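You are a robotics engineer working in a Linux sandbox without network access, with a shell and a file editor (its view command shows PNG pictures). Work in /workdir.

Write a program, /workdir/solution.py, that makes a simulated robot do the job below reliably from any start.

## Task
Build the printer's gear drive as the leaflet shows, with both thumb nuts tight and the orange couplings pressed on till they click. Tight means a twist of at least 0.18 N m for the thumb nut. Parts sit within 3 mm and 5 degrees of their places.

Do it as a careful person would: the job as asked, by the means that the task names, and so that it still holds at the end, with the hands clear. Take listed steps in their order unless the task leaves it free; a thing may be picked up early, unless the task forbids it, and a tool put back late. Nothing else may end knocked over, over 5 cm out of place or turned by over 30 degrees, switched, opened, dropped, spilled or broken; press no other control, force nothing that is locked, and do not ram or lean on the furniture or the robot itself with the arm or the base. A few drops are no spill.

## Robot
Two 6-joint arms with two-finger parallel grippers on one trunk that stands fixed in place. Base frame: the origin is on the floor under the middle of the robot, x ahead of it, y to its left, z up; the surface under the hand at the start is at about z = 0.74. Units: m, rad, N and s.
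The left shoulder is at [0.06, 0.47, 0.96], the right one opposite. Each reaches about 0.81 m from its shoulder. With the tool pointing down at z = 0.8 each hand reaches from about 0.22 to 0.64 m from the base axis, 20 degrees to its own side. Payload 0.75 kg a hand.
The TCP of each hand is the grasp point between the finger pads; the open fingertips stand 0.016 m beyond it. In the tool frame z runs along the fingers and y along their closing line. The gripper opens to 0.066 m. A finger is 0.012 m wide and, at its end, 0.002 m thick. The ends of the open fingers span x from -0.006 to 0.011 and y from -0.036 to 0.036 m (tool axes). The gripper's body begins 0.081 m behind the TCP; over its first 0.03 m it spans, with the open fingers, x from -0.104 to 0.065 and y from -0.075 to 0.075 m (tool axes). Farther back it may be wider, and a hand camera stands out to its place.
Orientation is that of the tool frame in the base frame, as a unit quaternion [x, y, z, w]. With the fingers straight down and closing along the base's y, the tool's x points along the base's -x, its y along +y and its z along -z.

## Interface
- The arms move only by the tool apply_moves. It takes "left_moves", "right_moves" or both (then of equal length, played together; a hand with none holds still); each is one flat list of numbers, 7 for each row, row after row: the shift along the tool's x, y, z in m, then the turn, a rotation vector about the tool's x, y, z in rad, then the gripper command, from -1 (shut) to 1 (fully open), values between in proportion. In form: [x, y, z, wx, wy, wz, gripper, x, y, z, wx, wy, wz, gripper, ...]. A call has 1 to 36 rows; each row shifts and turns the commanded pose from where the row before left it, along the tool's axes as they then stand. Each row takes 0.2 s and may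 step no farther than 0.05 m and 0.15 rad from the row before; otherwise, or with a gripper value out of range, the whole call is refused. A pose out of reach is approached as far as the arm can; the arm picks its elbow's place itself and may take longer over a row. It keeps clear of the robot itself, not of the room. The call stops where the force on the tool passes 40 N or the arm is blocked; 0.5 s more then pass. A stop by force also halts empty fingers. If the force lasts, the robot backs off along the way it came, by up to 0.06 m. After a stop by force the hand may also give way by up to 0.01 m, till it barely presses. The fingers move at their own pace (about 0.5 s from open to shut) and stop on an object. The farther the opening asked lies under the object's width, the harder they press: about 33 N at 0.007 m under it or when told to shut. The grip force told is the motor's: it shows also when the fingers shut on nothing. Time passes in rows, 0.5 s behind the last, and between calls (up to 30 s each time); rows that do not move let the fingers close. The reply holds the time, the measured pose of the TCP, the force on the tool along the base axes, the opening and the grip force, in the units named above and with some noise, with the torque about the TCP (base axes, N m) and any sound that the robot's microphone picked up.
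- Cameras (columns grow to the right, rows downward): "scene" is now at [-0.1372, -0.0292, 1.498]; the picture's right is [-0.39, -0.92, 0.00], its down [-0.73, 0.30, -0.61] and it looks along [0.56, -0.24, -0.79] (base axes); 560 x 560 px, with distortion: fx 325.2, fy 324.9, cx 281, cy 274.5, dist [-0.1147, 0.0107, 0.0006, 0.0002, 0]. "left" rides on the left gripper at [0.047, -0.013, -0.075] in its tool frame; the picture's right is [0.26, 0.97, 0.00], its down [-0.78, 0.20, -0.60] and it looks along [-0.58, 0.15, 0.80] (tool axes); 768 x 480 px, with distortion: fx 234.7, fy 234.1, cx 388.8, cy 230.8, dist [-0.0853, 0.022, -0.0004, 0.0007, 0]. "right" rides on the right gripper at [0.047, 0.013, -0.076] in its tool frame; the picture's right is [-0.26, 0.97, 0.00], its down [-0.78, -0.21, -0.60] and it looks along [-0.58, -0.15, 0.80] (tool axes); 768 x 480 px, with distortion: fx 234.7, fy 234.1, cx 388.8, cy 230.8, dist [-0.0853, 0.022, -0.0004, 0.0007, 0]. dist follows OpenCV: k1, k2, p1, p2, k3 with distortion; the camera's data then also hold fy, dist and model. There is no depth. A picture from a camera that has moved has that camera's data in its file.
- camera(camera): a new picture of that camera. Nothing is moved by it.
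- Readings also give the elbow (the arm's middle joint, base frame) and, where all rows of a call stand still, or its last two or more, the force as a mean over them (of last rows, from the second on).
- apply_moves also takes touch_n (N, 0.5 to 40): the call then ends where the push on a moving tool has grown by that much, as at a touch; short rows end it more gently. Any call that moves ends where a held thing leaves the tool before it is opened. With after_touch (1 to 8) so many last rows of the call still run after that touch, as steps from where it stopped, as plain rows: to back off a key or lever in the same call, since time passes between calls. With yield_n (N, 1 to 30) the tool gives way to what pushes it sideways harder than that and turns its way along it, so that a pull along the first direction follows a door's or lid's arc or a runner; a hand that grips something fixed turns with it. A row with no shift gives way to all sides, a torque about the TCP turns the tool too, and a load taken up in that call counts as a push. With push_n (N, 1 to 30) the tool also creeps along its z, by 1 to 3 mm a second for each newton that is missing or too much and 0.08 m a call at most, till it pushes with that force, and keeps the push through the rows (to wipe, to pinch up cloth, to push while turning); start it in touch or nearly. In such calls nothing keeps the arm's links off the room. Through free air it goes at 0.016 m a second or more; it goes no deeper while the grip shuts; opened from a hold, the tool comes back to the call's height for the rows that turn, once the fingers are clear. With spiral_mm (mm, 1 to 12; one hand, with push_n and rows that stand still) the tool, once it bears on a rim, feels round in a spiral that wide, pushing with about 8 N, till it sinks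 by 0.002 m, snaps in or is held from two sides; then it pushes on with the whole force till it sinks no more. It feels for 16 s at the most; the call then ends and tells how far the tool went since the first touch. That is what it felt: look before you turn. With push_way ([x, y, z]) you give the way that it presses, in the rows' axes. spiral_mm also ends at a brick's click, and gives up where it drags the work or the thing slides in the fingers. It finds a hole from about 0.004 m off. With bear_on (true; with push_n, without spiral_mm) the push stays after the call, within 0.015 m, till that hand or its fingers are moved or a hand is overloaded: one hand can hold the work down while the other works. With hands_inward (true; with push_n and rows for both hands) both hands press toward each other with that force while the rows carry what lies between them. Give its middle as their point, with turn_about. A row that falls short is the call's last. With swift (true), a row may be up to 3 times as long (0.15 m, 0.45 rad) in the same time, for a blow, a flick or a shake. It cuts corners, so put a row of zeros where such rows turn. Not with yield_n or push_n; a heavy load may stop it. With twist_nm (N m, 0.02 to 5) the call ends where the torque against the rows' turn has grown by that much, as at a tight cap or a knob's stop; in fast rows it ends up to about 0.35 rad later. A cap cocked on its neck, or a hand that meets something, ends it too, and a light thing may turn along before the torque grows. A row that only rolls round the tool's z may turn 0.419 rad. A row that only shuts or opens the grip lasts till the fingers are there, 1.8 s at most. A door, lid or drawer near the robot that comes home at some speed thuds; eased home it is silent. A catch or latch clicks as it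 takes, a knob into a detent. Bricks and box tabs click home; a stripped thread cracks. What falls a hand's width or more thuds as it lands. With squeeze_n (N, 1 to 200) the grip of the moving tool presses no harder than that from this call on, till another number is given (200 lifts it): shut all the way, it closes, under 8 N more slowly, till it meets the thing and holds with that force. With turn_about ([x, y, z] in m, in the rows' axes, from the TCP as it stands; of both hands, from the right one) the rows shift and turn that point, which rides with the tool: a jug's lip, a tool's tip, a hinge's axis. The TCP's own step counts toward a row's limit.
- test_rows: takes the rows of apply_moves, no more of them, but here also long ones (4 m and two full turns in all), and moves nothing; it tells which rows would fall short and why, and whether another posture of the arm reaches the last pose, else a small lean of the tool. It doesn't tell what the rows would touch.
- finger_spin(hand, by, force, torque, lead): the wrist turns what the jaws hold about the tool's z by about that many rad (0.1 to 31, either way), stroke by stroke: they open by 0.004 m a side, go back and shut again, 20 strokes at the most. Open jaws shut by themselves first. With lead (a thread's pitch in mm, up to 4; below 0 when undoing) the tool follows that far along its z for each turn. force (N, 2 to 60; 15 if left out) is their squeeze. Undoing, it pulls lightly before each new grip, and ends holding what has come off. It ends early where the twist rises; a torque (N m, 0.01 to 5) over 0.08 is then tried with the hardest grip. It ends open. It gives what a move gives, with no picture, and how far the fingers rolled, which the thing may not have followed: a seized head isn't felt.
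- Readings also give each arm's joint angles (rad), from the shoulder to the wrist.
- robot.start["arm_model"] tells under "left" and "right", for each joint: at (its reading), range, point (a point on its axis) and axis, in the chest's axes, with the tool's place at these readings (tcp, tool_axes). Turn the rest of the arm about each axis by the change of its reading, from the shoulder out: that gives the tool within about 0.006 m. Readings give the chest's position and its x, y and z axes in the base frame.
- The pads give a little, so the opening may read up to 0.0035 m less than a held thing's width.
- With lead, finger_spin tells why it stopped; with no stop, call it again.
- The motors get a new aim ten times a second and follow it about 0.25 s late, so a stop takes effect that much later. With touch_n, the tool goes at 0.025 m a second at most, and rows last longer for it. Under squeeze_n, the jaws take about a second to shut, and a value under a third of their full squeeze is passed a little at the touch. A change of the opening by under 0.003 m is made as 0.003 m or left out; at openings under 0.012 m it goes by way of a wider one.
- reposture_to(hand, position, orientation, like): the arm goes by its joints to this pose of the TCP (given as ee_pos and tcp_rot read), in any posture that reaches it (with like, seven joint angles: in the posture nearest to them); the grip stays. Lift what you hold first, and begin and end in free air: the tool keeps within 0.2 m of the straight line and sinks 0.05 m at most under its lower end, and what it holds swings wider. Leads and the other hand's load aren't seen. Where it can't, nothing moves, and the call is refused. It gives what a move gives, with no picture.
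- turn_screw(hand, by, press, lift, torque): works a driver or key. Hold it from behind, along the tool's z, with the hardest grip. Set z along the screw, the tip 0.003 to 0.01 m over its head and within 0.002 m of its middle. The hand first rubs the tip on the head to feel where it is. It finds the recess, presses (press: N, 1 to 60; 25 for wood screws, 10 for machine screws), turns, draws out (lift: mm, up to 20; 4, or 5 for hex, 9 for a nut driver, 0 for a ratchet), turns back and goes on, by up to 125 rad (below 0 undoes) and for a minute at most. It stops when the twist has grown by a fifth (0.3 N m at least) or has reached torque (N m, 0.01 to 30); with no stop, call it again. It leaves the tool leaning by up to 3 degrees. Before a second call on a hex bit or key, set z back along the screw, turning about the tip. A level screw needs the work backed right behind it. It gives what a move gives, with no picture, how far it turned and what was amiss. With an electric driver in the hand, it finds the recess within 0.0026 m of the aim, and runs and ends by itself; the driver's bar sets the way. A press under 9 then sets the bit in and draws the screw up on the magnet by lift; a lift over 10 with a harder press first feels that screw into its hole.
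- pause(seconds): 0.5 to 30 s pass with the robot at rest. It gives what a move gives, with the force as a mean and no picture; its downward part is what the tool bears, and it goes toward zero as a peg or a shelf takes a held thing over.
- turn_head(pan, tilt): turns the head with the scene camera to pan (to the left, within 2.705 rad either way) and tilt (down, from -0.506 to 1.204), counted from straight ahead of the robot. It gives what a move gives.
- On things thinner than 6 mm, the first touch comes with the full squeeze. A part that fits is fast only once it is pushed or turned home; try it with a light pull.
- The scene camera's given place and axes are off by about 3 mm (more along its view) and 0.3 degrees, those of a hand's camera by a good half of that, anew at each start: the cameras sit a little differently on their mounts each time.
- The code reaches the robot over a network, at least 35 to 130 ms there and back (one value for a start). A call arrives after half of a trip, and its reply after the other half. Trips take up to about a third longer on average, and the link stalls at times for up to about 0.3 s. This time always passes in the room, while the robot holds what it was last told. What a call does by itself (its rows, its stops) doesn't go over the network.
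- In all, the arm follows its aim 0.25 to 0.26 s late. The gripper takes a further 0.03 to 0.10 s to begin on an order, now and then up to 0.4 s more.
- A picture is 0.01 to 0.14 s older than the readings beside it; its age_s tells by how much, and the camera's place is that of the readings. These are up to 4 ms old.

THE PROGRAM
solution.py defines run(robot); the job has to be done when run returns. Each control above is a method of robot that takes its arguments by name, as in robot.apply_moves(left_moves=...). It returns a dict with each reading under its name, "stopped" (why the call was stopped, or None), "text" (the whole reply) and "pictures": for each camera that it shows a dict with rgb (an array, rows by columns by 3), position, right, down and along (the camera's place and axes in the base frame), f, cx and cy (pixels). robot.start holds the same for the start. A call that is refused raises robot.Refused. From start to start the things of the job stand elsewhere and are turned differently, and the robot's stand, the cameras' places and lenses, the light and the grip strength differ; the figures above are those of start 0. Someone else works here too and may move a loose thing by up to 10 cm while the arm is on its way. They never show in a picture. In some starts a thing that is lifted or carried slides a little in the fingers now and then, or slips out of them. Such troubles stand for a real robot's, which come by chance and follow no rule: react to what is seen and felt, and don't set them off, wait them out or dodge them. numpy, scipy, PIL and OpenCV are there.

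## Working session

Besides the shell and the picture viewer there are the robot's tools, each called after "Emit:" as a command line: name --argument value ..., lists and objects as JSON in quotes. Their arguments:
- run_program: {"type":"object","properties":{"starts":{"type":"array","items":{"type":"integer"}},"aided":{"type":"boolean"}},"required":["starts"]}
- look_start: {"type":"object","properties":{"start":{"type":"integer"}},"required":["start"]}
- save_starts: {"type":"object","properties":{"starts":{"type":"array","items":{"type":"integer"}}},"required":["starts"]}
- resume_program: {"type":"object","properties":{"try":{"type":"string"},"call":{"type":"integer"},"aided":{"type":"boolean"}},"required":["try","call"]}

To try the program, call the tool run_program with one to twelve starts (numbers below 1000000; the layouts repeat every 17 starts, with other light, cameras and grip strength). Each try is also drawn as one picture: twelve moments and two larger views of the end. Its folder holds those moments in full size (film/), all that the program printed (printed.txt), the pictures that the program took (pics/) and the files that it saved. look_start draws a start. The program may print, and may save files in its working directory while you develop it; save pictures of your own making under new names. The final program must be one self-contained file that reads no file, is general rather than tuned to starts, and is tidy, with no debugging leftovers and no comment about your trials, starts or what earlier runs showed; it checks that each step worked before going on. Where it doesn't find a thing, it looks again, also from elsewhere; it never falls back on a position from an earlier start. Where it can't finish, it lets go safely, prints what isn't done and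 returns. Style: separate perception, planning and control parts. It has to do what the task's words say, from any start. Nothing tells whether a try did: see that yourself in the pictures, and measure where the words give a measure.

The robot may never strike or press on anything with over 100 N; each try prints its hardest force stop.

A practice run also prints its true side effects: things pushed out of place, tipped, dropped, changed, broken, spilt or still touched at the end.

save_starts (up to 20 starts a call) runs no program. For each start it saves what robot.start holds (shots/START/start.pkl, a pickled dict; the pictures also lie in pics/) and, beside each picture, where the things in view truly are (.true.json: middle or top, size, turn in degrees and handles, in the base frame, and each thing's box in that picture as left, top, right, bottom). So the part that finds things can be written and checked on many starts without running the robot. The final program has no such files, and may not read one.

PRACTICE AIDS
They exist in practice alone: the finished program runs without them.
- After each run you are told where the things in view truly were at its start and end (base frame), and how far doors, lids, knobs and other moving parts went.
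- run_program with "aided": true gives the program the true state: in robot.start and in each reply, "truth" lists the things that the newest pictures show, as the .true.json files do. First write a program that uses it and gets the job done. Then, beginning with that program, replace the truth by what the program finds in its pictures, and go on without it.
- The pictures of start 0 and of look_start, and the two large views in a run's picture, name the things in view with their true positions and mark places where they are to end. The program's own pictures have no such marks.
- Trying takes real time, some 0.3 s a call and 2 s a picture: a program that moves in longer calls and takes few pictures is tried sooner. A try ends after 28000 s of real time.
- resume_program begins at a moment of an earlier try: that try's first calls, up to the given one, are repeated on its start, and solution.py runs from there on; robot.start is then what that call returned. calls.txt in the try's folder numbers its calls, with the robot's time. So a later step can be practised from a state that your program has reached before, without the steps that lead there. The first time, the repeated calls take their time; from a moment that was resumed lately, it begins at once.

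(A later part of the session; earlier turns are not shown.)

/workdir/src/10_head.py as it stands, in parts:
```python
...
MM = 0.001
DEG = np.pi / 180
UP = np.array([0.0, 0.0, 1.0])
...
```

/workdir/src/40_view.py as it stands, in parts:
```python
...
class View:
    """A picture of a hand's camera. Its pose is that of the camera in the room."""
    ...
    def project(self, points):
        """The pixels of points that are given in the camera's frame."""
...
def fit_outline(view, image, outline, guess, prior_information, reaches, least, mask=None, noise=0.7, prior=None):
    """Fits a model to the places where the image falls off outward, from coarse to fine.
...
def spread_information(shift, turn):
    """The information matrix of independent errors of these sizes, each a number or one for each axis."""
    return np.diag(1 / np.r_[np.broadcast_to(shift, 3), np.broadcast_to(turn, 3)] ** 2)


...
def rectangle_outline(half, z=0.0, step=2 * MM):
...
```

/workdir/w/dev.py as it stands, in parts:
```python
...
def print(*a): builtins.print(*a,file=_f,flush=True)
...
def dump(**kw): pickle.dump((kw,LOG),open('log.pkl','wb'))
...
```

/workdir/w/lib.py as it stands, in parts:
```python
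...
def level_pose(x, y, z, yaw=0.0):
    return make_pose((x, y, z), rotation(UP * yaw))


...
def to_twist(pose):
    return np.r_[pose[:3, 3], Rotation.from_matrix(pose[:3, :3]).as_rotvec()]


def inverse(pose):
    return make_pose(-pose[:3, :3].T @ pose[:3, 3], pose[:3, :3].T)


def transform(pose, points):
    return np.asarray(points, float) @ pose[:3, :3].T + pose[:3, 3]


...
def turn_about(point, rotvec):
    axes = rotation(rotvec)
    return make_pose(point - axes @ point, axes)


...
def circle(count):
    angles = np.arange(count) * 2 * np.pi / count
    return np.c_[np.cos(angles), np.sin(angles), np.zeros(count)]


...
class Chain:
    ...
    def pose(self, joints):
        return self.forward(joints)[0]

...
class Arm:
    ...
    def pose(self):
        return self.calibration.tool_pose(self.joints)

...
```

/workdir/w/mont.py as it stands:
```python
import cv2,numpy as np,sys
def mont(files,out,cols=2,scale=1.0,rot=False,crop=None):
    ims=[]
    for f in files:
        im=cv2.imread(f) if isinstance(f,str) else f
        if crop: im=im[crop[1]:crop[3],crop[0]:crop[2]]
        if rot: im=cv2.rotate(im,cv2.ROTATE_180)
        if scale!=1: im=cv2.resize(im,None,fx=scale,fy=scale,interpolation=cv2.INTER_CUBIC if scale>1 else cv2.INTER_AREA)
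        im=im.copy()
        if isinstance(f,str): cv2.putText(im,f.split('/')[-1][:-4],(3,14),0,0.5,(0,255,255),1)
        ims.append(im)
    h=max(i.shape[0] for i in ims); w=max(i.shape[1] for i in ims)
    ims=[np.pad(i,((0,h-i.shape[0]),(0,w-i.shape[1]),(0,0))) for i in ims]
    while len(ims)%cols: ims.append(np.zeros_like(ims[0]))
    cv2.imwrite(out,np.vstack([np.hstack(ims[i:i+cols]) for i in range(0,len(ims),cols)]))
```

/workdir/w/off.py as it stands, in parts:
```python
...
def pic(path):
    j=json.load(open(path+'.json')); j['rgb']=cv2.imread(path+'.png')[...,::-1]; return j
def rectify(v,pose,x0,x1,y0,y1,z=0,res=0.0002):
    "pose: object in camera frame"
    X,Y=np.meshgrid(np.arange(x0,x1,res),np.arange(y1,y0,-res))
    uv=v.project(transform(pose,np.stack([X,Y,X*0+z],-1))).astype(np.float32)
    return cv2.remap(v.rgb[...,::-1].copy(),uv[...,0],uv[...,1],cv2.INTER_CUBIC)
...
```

View /workdir/w/a.png

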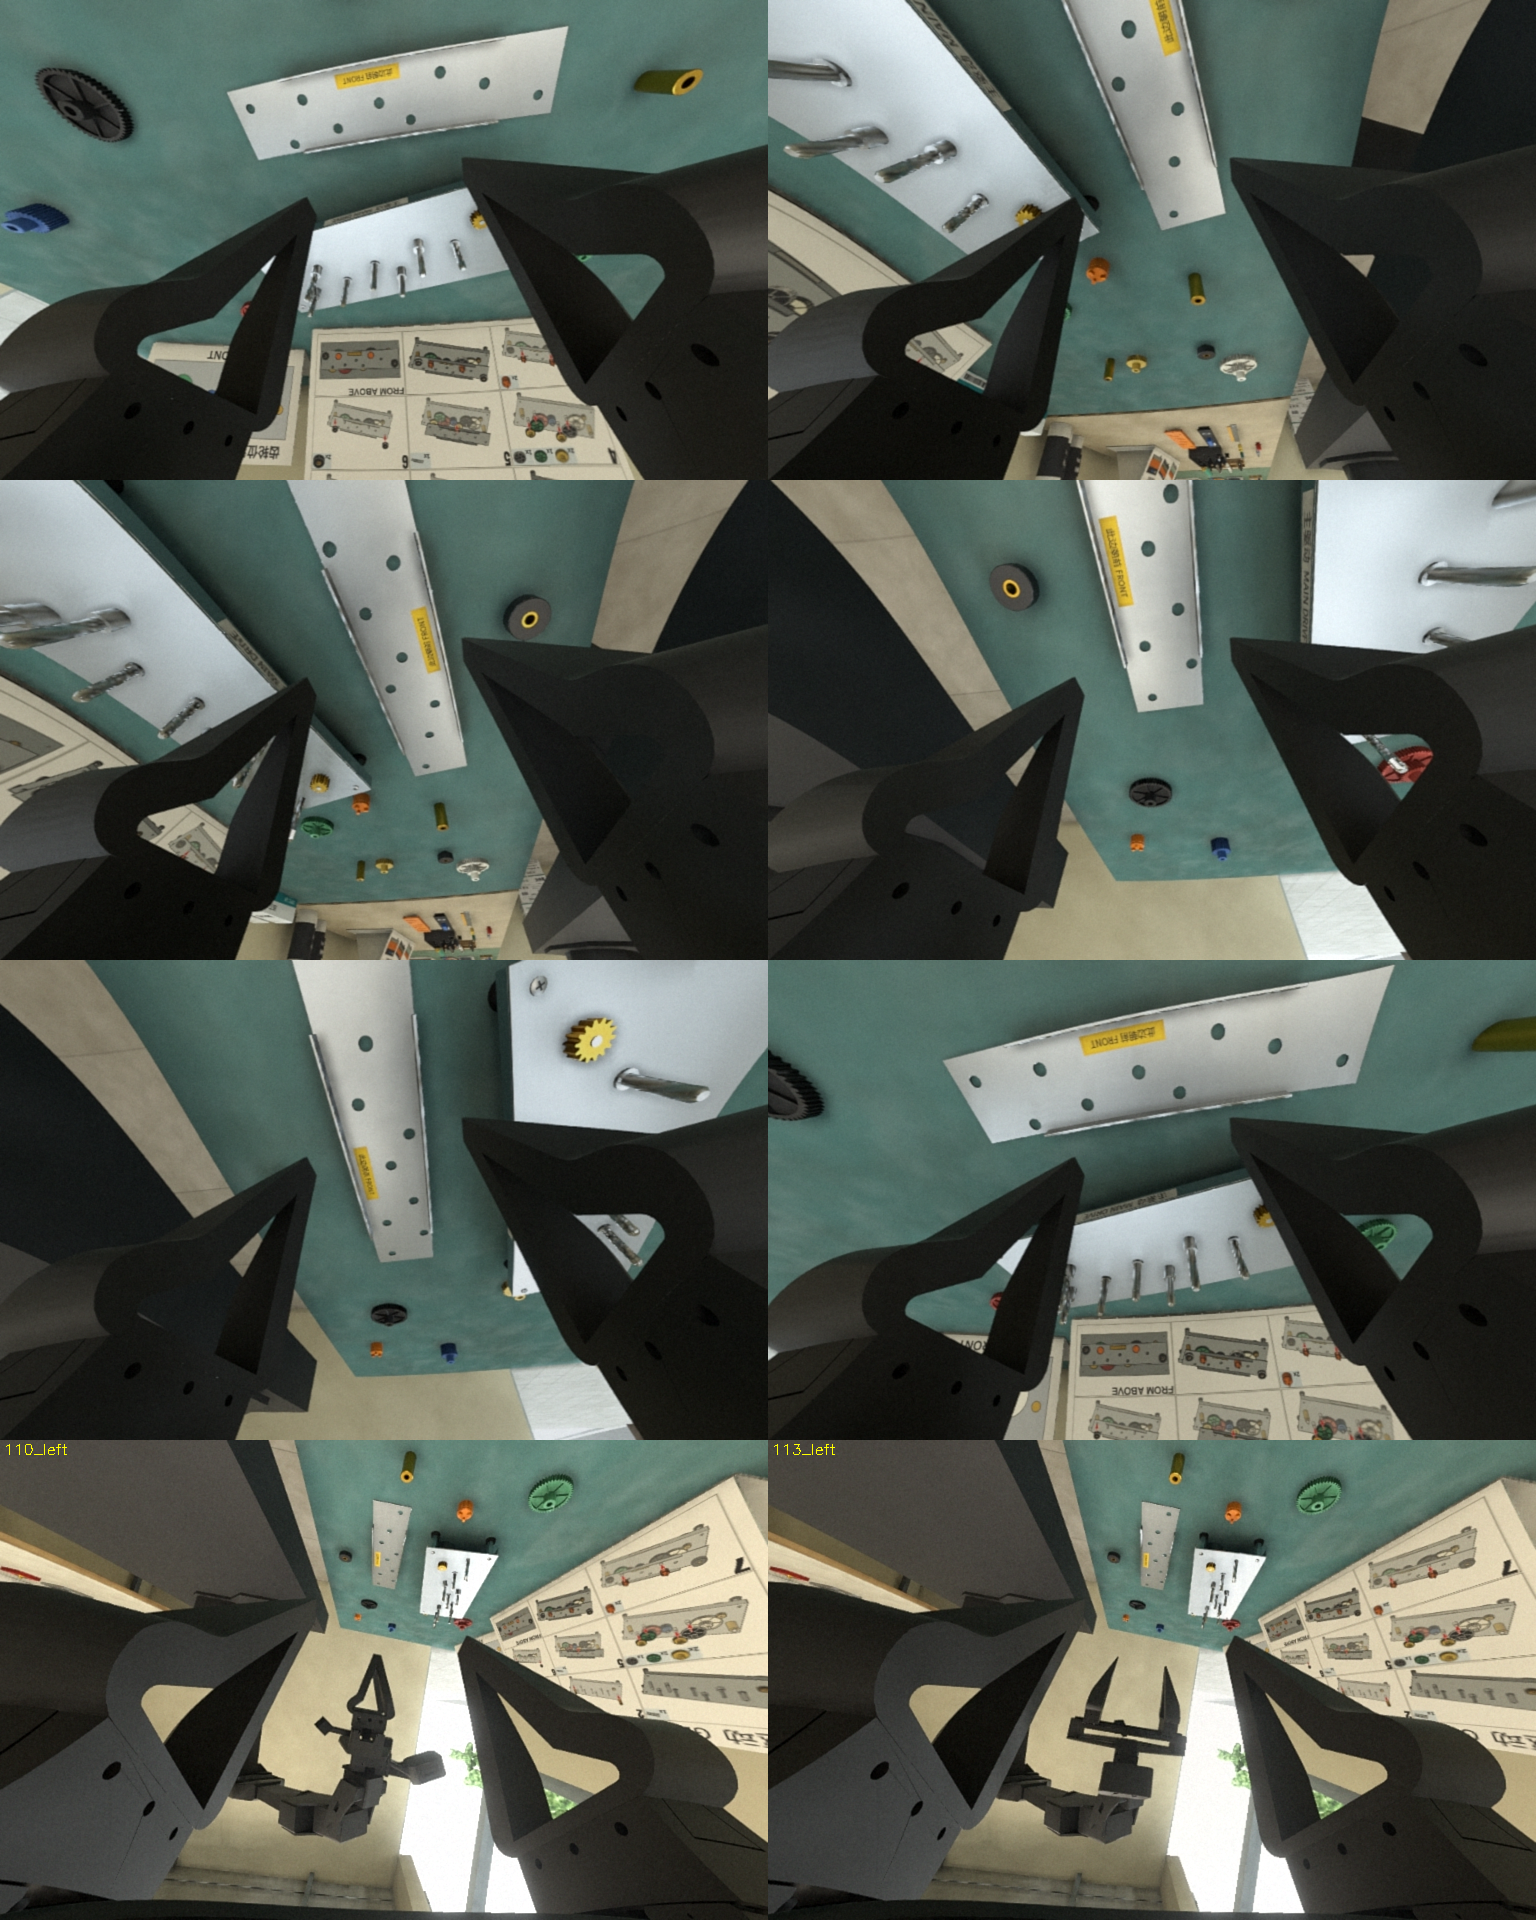

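```bash
cd /workdir && python3 - <<'E'
import sys; sys.path.insert(0,'/workdir/w')
from off import *
(V,P),(W,Q)=pickle.load(open('w/006.pkl','rb'))
s=np.array([.06,-.47,0]); C=turn_about(s,UP*1.146*DEG)
cov=C@level_pose(.325,-.264,.742,-87*DEG)
pins=dict(sL=(-113,13),white=(-70.25,-.25),black=(-37.36,-12.22),y1=(-12.29,17.66),blue=(10.65,1.6),red=(47.3,14.94),green=(69.15,-11.11),y2=(87.65,20.93),sR=(113,-13))
p,t,o=rectangle_outline(np.array([.126,.028])); k=np.abs(p[:,0])>.095; p,t,o=p[k],t[k],o[k]
c=circle(16)
for n,xy in pins.items():
    p=np.vstack([p,np.r_[xy,0]*MM+c*.0038]); o=np.vstack([o,-c]); t=np.vstack([t,np.cross(UP,c)])
ims=[];side=[]
for v in V[33:39]:
    f=fit_outline(v,v.smooth[...,0],lambda _:(p,t,o),inverse(v.pose)@cov,spread_information([.01,.01,.002],[.01,.01,.05]),(8,4,2,2),6)
    print(f.inliers,f.expected,to_twist(inverse(cov)@v.pose@f.pose)*1e3)
    im=rectify(v,f.pose,-.135,.135,-.04,.04,0,.0002)
    for xy in pins.values(): cv2.circle(im,(int((xy[0]+135)*5*8),int((40-xy[1])*5*8)),20*8,(0,0,255),1,cv2.LINE_AA,3)
    cv2.rectangle(im,(45,60),(1305,340),(0,0,255),1)
    ims.append(im)
    if v.name in('106','094'):
        for y in (.027,):
            X,Z=np.meshgrid(np.arange(-.135,.135,.0002),np.arange(.015,-.005,-.0002))
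            uv=v.project(transform(f.pose,np.stack([X,X*0+y,Z],-1))).astype(np.float32)
            side.append(cv2.remap(v.rgb[...,::-1].copy(),uv[...,0],uv[...,1],cv2.INTER_CUBIC))
cv2.imwrite('w/a.png',np.vstack([ims[5],ims[2],ims[4]]+side))
E
```

```text
258 258 [-0.56 -1.85  0.05 -1.88 -2.13 -0.14]
137 137 [ 0.53 -1.6   0.21 -0.67 -3.94 -0.05]
201 202 [ 0.36 -1.53 -0.01 -0.62 -1.1  -0.96]
153 153 [-0.5  -0.92  0.29  0.32  0.93 -1.41]
196 196 [-0.85 -0.94 -0.04 -0.03 -0.49 -0.9 ]
257 258 [-0.39 -1.7   0.    0.09 -0.95 -0.41]
```

View /workdir/w/a.png

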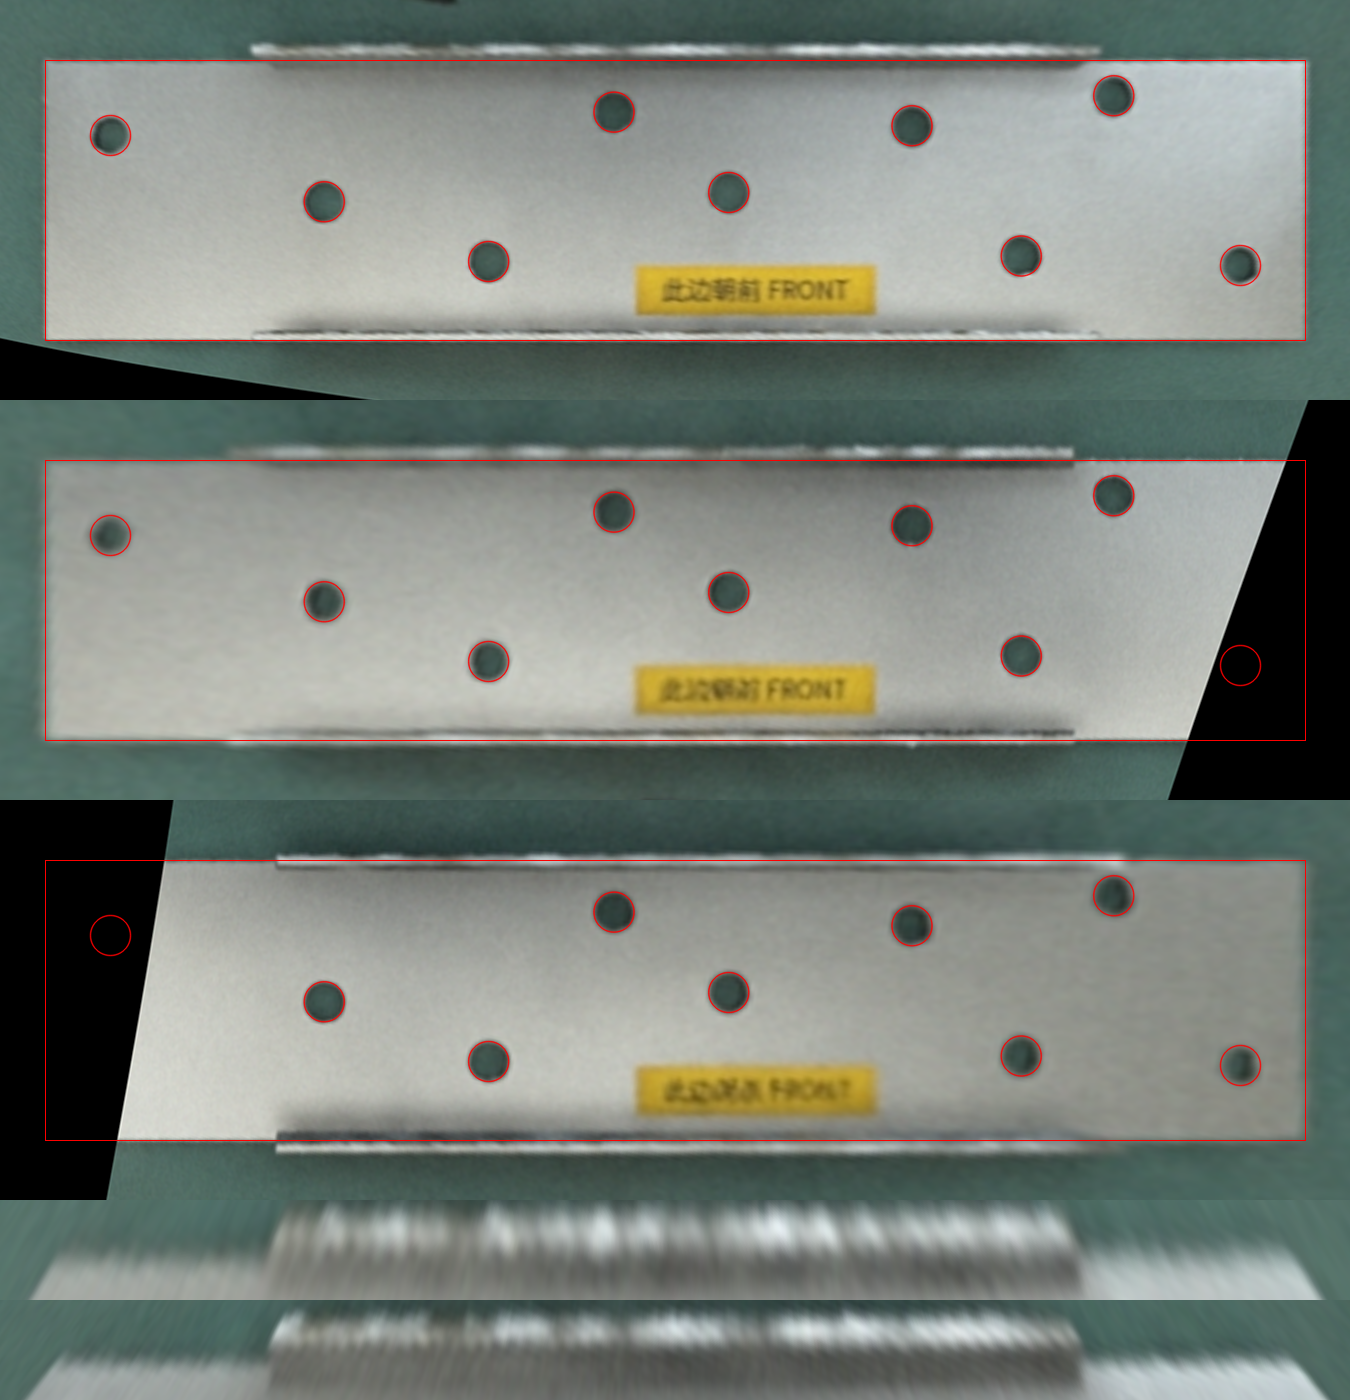

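```bash
cd /workdir && ls shots/0 shots/0/pics; python3 - <<'E'
import json,glob,numpy as np,cv2
SR=np.array([.06,-.47]); SL=np.array([.06,.47])
ims=[]
col={'white':(255,255,255),'black':(0,0,0),'yellow':(0,230,230),'tall':(255,80,0),'red':(0,0,230),'green':(0,160,0),'brass':(0,130,170),'thumb':(80,80,80),'drive':(0,130,255)}
allT={}
for s in range(17):
    T={}
    for f in glob.glob(f'shots/{s}/pics/*.true.json'):
        j=json.load(open(f)); j=j if isinstance(j,list) else j.get('things',j)
        for t in j: T[(t['name'],tuple(t['centre']))]=t
    T=list(T.values()); allT[s]=T
    p=[t for t in T if t['name']=='drive plate'][0]; a=np.radians(p['yaw']); c=np.array(p['centre'][:2]); R=np.array([[np.cos(a),-np.sin(a)],[np.sin(a),np.cos(a)]])
    d=lambda q:np.linalg.norm(c+R@np.array(q)*1e-3-SR); dl=lambda q:np.linalg.norm(c+R@np.array(q)*1e-3-SL)
    far=[(t['name'].split()[1] if t['name'][0] in 'bdt' and t['name'][:5]!='black' else t['name'].split()[0],round(min(np.linalg.norm(t['centre'][:2]-SR),np.linalg.norm(t['centre'][:2]-SL)),2)) for t in T if t['size'][0]<.06 and min(np.linalg.norm(t['centre'][:2]-SR),np.linalg.norm(t['centre'][:2]-SL))>.59]
    print(s,len(T),c,p['yaw'],'studs %.3f %.3f  L %.3f'%(d((-113,13)),d((113,-13)),min(dl((-113,13)),dl((113,-13)))),far)
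    im=np.full((250,400,3),(120,130,90),np.uint8); px=lambda q:(int((.45-q[1])*330),int((.85-q[0])*330))
    for S in(SR,SL): cv2.circle(im,px(S),int(.595*330),(200,200,200),1,cv2.LINE_AA)
    for t in T:
        q=np.array(t['centre'][:2])
        if t['size'][0]<.06: cv2.circle(im,px(q),int(t['size'][0]*165+.5),col[t['name'].split()[0]],-1,cv2.LINE_AA)
        else:
            a=np.radians(t['yaw']); R=np.array([[np.cos(a),-np.sin(a)],[np.sin(a),np.cos(a)]])
            cv2.polylines(im,[np.array([px(q+R@(np.array(k)*t['size'][:2])/2) for k in((-1,-1),(1,-1),(1,1),(-1,1))])],True,(230,230,230),1,cv2.LINE_AA)
    cv2.putText(im,str(s),(3,16),0,.6,(0,255,255),1); ims.append(im)
import sys; sys.path.insert(0,'w'); from mont import mont
mont(ims,'w/a.png',4)
import pickle; pickle.dump(allT,open('w/truths.pkl','wb'))
E
```

```text
shots/0:
pics
start.pkl

shots/0/pics:
000_left.json
000_left.png
000_left.true.json
000_right.json
000_right.png
000_right.true.json
000_scene.json
000_scene.png
000_scene.true.json
0 16 [ 0.464 -0.285] -78.0 studs 0.494 0.421  L 0.753 [('green', np.float64(0.6))]
1 15 [ 0.533 -0.224] -98.0 studs 0.615 0.465  L 0.770 [('yellow', np.float64(0.65)), ('spacer', np.float64(0.6)), ('coupling', np.float64(0.63))]
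2 16 [ 0.504 -0.17 ] 76.0 studs 0.448 0.632  L 0.720 [('white', np.float64(0.62)), ('nut', np.float64(0.71))]
3 15 [ 0.523 -0.155] 99.0 studs 0.509 0.627  L 0.687 [('spacer', np.float64(0.6))]
4 15 [ 0.5   -0.205] -94.0 studs 0.595 0.446  L 0.728 [('white', np.float64(0.68)), ('black', np.float64(0.62)), ('green', np.float64(0.62)), ('spacer', np.float64(0.6)), ('nut', np.float64(0.7))]
5 15 [ 0.546 -0.149] 85.0 studs 0.508 0.668  L 0.719 [('white', np.float64(0.68))]
6 15 [ 0.515 -0.285] 96.0 studs 0.459 0.545  L 0.787 [('blue', np.float64(0.61)), ('spacer', np.float64(0.63)), ('nut', np.float64(0.6))]
7 15 [ 0.527 -0.161] 92.0 studs 0.498 0.636  L 0.703 [('green', np.float64(0.65)), ('nut', np.float64(0.64))]
8 15 [ 0.494 -0.223] -100.0 studs 0.587 0.425  L 0.747 [('white', np.float64(0.61)), ('spacer', np.float64(0.62))]
9 15 [ 0.414 -0.101] -87.0 studs 0.603 0.431  L 0.583 [('yellow', np.float64(0.62))]
10 15 [ 0.557 -0.222] -101.0 studs 0.640 0.483  L 0.789 [('white', np.float64(0.62)), ('spacer', np.float64(0.61)), ('coupling', np.float64(0.67))]
11 16 [ 0.5  -0.18] -90.0 studs 0.606 0.462  L 0.703 [('yellow', np.float64(0.6)), ('green', np.float64(0.59)), ('nut', np.float64(0.59)), ('coupling', np.float64(0.7))]
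12 16 [ 0.496 -0.106] -92.0 studs 0.657 0.489  L 0.648 [('white', np.float64(0.63)), ('spacer', np.float64(0.59)), ('nut', np.float64(0.69))]
13 16 [ 0.499 -0.271] 90.0 studs 0.435 0.549  L 0.774 []
14 15 [ 0.502 -0.209] -95.0 studs 0.596 0.445  L 0.734 [('yellow', np.float64(0.67)), ('spacer', np.float64(0.63)), ('spacer', np.float64(0.64))]
15 15 [ 0.5  -0.13] -90.0 studs 0.641 0.484  L 0.665 [('green', np.float64(0.67)), ('nut', np.float64(0.63))]
16 15 [ 0.522 -0.229] -61.0 studs 0.543 0.523  L 0.727 [('yellow', np.float64(0.62)), ('green', np.float64(0.67)), ('spacer', np.float64(0.64))]
```

View /workdir/w/a.png

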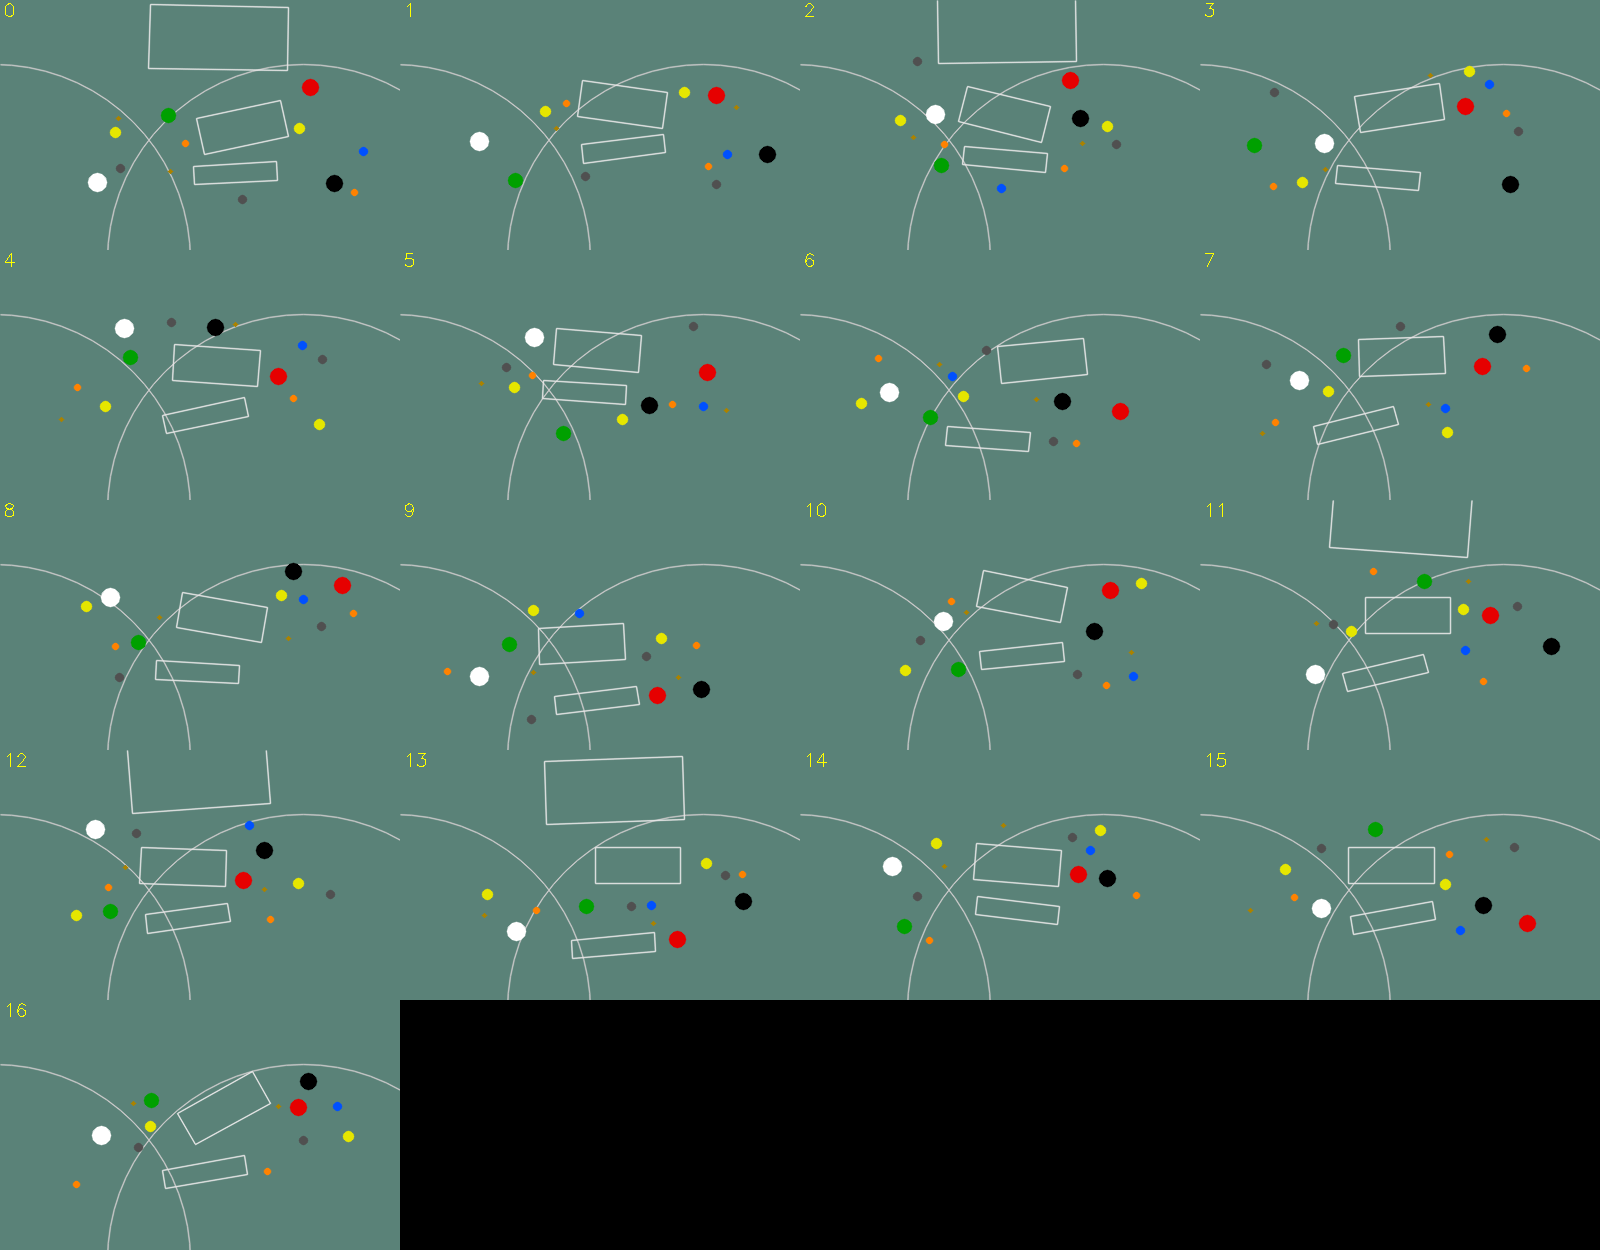

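```bash
cd /workdir && python3 - <<'E'
import sys; sys.path.insert(0,'/workdir/w')
from off import *
ims=[]
for s in range(17):
    im=cv2.imread(f'shots/{s}/pics/000_right.png')[0:260,120:650]; cv2.putText(im,str(s),(3,16),0,.6,(0,255,255),1); ims.append(im)
ims.append(cv2.imread(f'shots/4/pics/000_left.png')[0:260,120:650])
mont(ims,'w/a.png',3)
E
```

```text
(no output)
```

View /workdir/w/a.png

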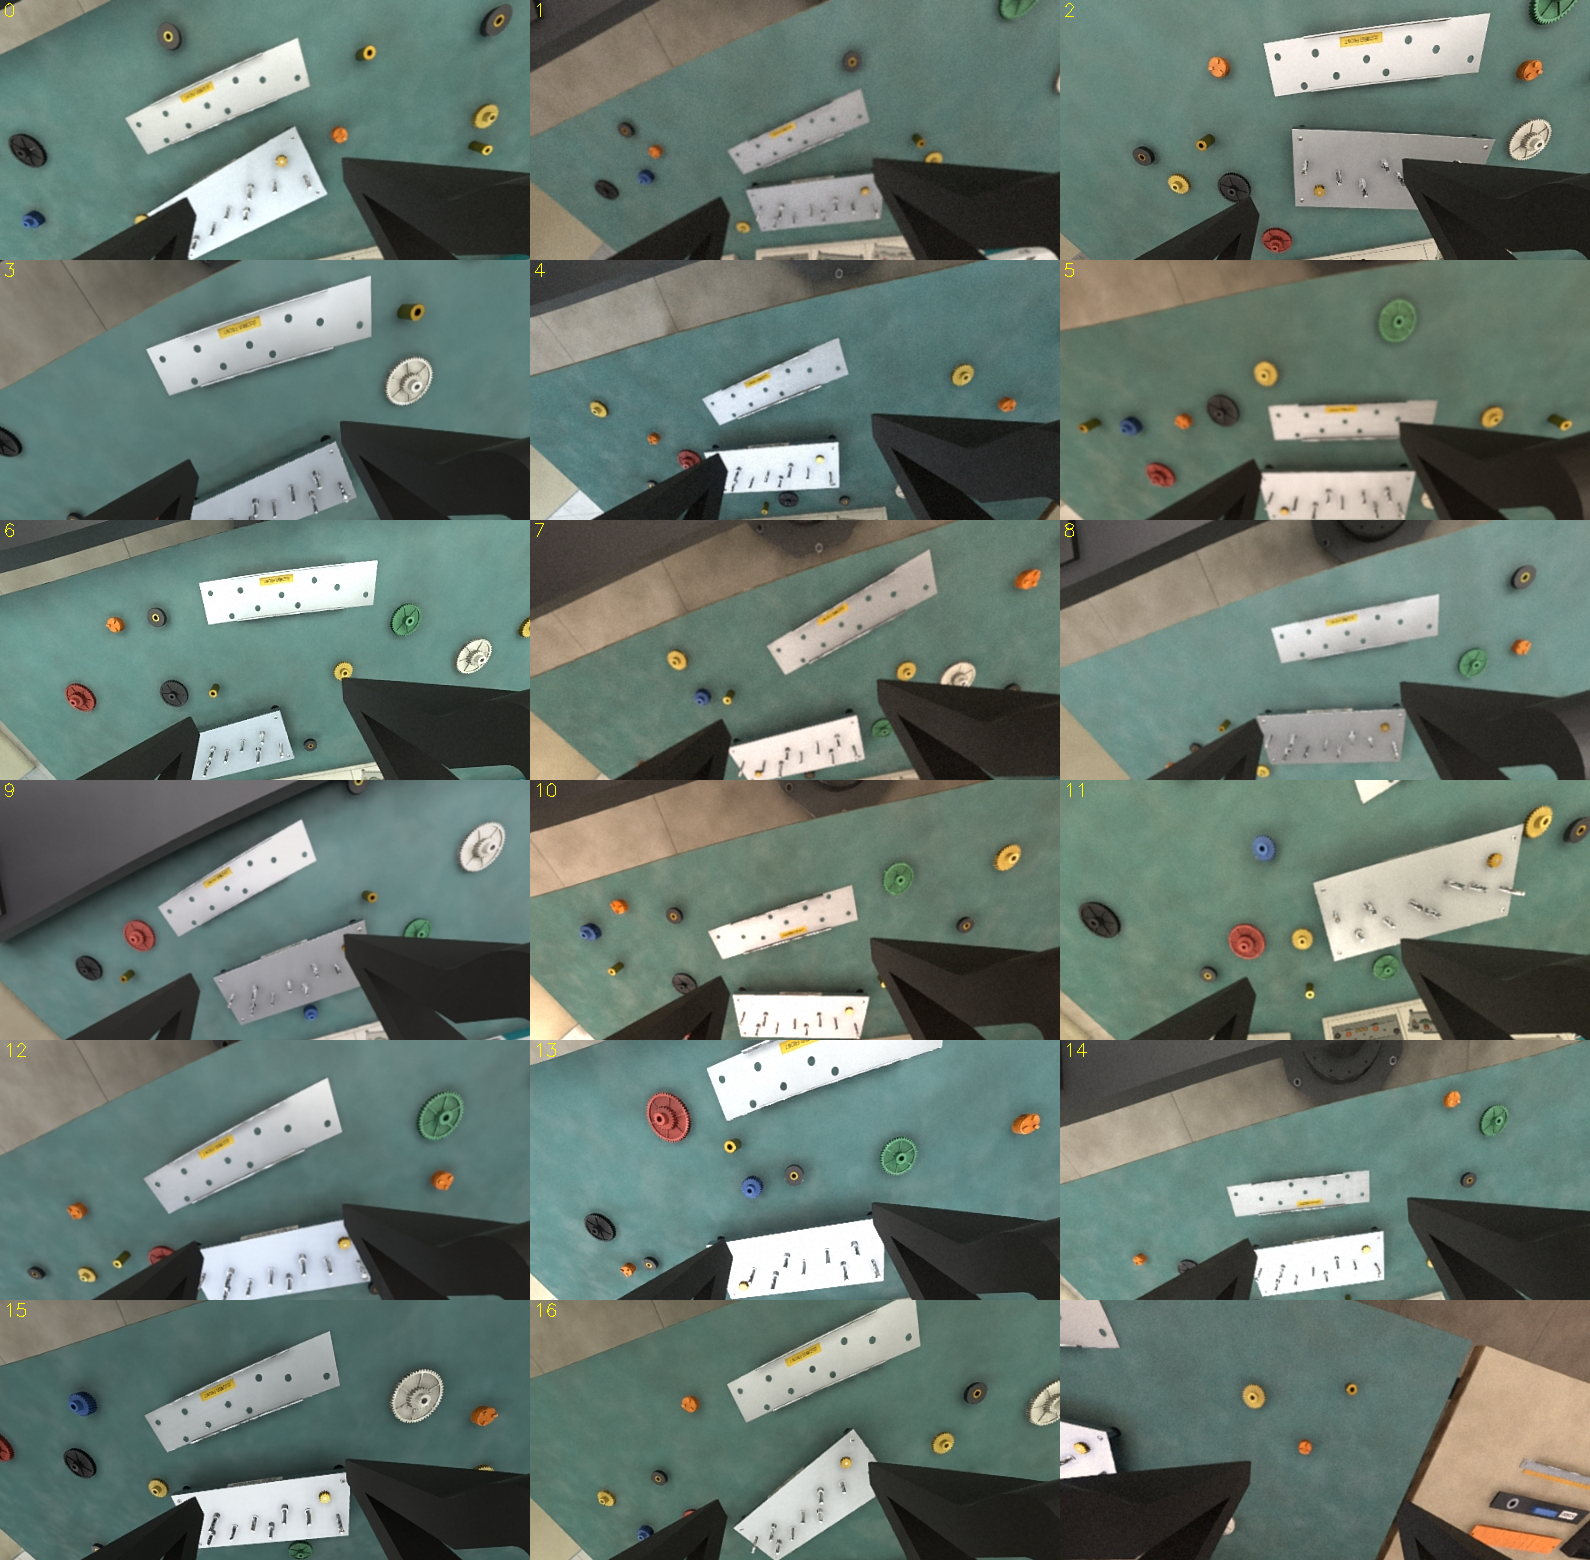

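```bash
cd /workdir && python3 - <<'E'
import sys; sys.path.insert(0,'/workdir/w')
from off import *
def matcol(im):
    p=im[:260:4,::4].reshape(-1,3); r,g,b=p.T
    p=p[(r<.92*g)&(b>.7*g)&(b<1.3*g)&(g>35)&(r>.4*g)]
    return np.median(p,0)
S={}
for s in range(17):
  for side in('left','right'):
    j=pic(f'shots/{s}/pics/000_{side}'); v=View(j); m=matcol(v.smooth); 
    print(s,side,m.round(),end=' | ')
    n=v.smooth/m*np.array([75,112,105])
    for t in json.load(open(f'shots/{s}/pics/000_{side}.true.json')):
        if t['size'][0]>.06: continue
        x0,y0,x1,y1=[int(k) for k in t['box']]
        if y1>165 or x1-x0<12 or x0<2 or x1>765 or y0<2: continue
        q=n[y0:y1,x0:x1].reshape(-1,3); L=np.log(q+10); M=np.log(np.array([75,112,105.])+10); d=L-M; dd=d-d.mean(1,keepdims=True)
        far=(np.linalg.norm(dd,axis=1)>.13)|(np.abs(d.mean(1))>.5)
        if far.mean()<.15: continue
        S.setdefault(t['name'],[]).append(np.r_[np.median(q[far],0),np.median(d[far,0]-d[far,1])*100,np.median(d[far,2]-d[far,1])*100,np.median(d[far,1])*100,far.mean()*100])
print()
for k,x in S.items(): print(k,len(x),'med',np.median(x,0).round(),'lo',np.min(x,0).round()[3:],'hi',np.max(x,0).round()[3:])
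E
```

```text
0 left [103. 134. 120.] | Traceback (most recent call last):
  File "<stdin>", line 14, in <module>
TypeError: string indices must be integers, not 'str'
```

```bash
cd /workdir && head -c 500 shots/0/pics/000_left.true.json; echo; python3 - <<'E'
import sys; sys.path.insert(0,'/workdir/w')
from off import *
def matcol(im):
    p=im[:260:4,::4].reshape(-1,3); r,g,b=p.T
    p=p[(r<.92*g)&(b>.7*g)&(b<1.3*g)&(g>35)&(r>.4*g)]
    return np.median(p,0)
S={}
for s in range(17):
  for side in('left','right'):
    j=pic(f'shots/{s}/pics/000_{side}'); v=View(j); m=matcol(v.smooth); 
    print(s,side[0],m.round().astype(int),end='|')
    n=v.smooth/m*np.array([75,112,105])
    for t in json.load(open(f'shots/{s}/pics/000_{side}.true.json'))['things']:
        if t['size'][0]>.06: continue
        x0,y0,x1,y1=[int(k) for k in t['box']]
        if y1>165 or x1-x0<12 or x0<2 or x1>765 or y0<2: continue
        q=n[y0:y1,x0:x1].reshape(-1,3); L=np.log(q+10); M=np.log(np.array([75,112,105.])+10); d=L-M; dd=d-d.mean(1,keepdims=True)
        far=(np.linalg.norm(dd,axis=1)>.13)|(np.abs(d.mean(1))>.5)
        if far.mean()<.15: continue
        S.setdefault(t['name'],[]).append(np.r_[np.median(q[far],0),np.median(d[far,0]-d[far,1])*100,np.median(d[far,2]-d[far,1])*100,np.median(d[far,1])*100,far.mean()*100])
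print()
for k,x in S.items(): print(k,len(x),'med',np.median(x,0).round(),'lo',np.min(x,0).round()[3:],'hi',np.max(x,0).round()[3:])
E
```

```text
{"time_s": 0.0, "things": [{"name": "drive plate", "centre": [0.464, -0.285, 0.778], "size": [0.26, 0.11, 0.076], "yaw": -78.0, "tilt": 0, "foot_top_z": [0.74, 0.816], "box": [-42, 112, 190, 172]}, {"name": "white double gear", "centre": [0.297, 0.155, 0.753], "size": [0.055, 0.055, 0.027], "yaw": -144.0, "tilt": 0, "foot_top_z": [0.74, 0.767], "box": [432, 60, 484, 118]}, {"name": "black drum gear", "centre": [0.294, -0.563, 0.749], "size": [0.047, 0.047, 0.018], "yaw": 156.0, "tilt": 0, "foot_
0 l [103 134 120]|Traceback (most recent call last):
  File "<stdin>", line 15, in <module>
KeyError: 'box'
```

```bash
cd /workdir && python3 - <<'E'
import sys; sys.path.insert(0,'/workdir/w')
from off import *
def matcol(im):
    p=im[:260:4,::4].reshape(-1,3); r,g,b=p.T
    p=p[(r<.92*g)&(b>.7*g)&(b<1.3*g)&(g>35)&(r>.4*g)]
    return np.median(p,0)
S={}
for s in range(17):
  for side in('left','right'):
    j=pic(f'shots/{s}/pics/000_{side}'); v=View(j); m=matcol(v.smooth); 
    print(s,side[0],m.round().astype(int),end='|')
    n=v.smooth/m*np.array([75,112,105])
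    for t in json.load(open(f'shots/{s}/pics/000_{side}.true.json'))['things']:
        if t['size'][0]>.06 or 'box' not in t: continue
        x0,y0,x1,y1=[int(k) for k in t['box']]
        if y1>165 or x1-x0<12 or x0<2 or x1>765 or y0<2: continue
        q=n[y0:y1,x0:x1].reshape(-1,3); L=np.log(q+10); M=np.log(np.array([75,112,105.])+10); d=L-M; dd=d-d.mean(1,keepdims=True)
        far=(np.linalg.norm(dd,axis=1)>.13)|(np.abs(d.mean(1))>.5)
        if far.mean()<.15: continue
        S.setdefault(t['name'],[]).append(np.r_[np.median(q[far],0),np.median(d[far,0]-d[far,1])*100,np.median(d[far,2]-d[far,1])*100,np.median(d[far,1])*100,far.mean()*100])
print()
for k,x in S.items(): print(k,len(x),'med',np.median(x,0).round(),'lo',np.min(x,0).round()[3:],'hi',np.max(x,0).round()[3:])
E
```

```text
0 l [103 134 120]|0 r [ 95 128 119]|1 l [123 157 150]|1 r [ 93 118 110]|2 l [113 150 142]|2 r [100 127 117]|3 l [101 133 127]|3 r [ 93 126 121]|4 l [ 90 112 106]|4 r [ 85 116 114]|5 l [103 133 120]|5 r [ 97 117 101]|6 l [ 79 108  99]|6 r [107 146 137]|7 l [ 95 126 115]|7 r [ 99 122 109]|8 l [109 134 120]|8 r [117 146 138]|9 l [126 159 152]|9 r [102 131 129]|10 l [107 136 123]|10 r [103 123 108]|11 l [ 86 111  96]|11 r [107 136 117]|12 l [ 82 111 110]|12 r [ 92 121 118]|13 l [118 159 156]|13 r [105 142 139]|14 l [108 137 124]|14 r [104 137 128]|15 l [ 92 122 117]|15 r [ 74 102  98]|16 l [ 97 126 113]|16 r [ 86 115 103]|
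white double gear 13 med [155. 173. 156.  27.  -4.  40.  69.] lo [20. -5. 32. 58.] hi [30.  1. 51. 82.]
brass spacer 21 med [ 69.  73.  42.  26. -53. -38.  77.] lo [ 20. -69. -75.  60.] hi [ 40. -38.  -3.  90.]
thumb nut 16 med [ 61.  69.  61.  26.   1. -44.  64.] lo [ 24.  -3. -55.  57.] hi [ 28.   2. -28.  70.]
drive coupling 27 med [137. 102.  53.  67. -53.  -9.  91.] lo [ 49. -71. -21.  70.] hi [ 80. -37.  10.  99.]
yellow idler gear 21 med [138. 134.  74.  38. -52.  17.  82.] lo [ 33. -56.   7.  59.] hi [ 40. -45.  41.  92.]
green fuser gear 17 med [ 63. 113.  82. -13. -23.   0.  59.] lo [-19. -25.  -7.  42.] hi [ -9. -20.   7.  64.]
tall blue gear 9 med [ 39.  62.  94.  -1.  39. -53.  71.] lo [ -5.  12. -86.  65.] hi [ 13.  44. -18.  77.]
black drum gear 1 med [ 38.  43.  41.  27.   2. -84.  61.] lo [ 27.   2. -84.  61.] hi [ 27.   2. -84.  61.]
red double gear 3 med [108.  69.  61.  86.  -5. -43.  74.] lo [ 79.  -8. -72.  71.] hi [100.  -3. -43.  78.]
```

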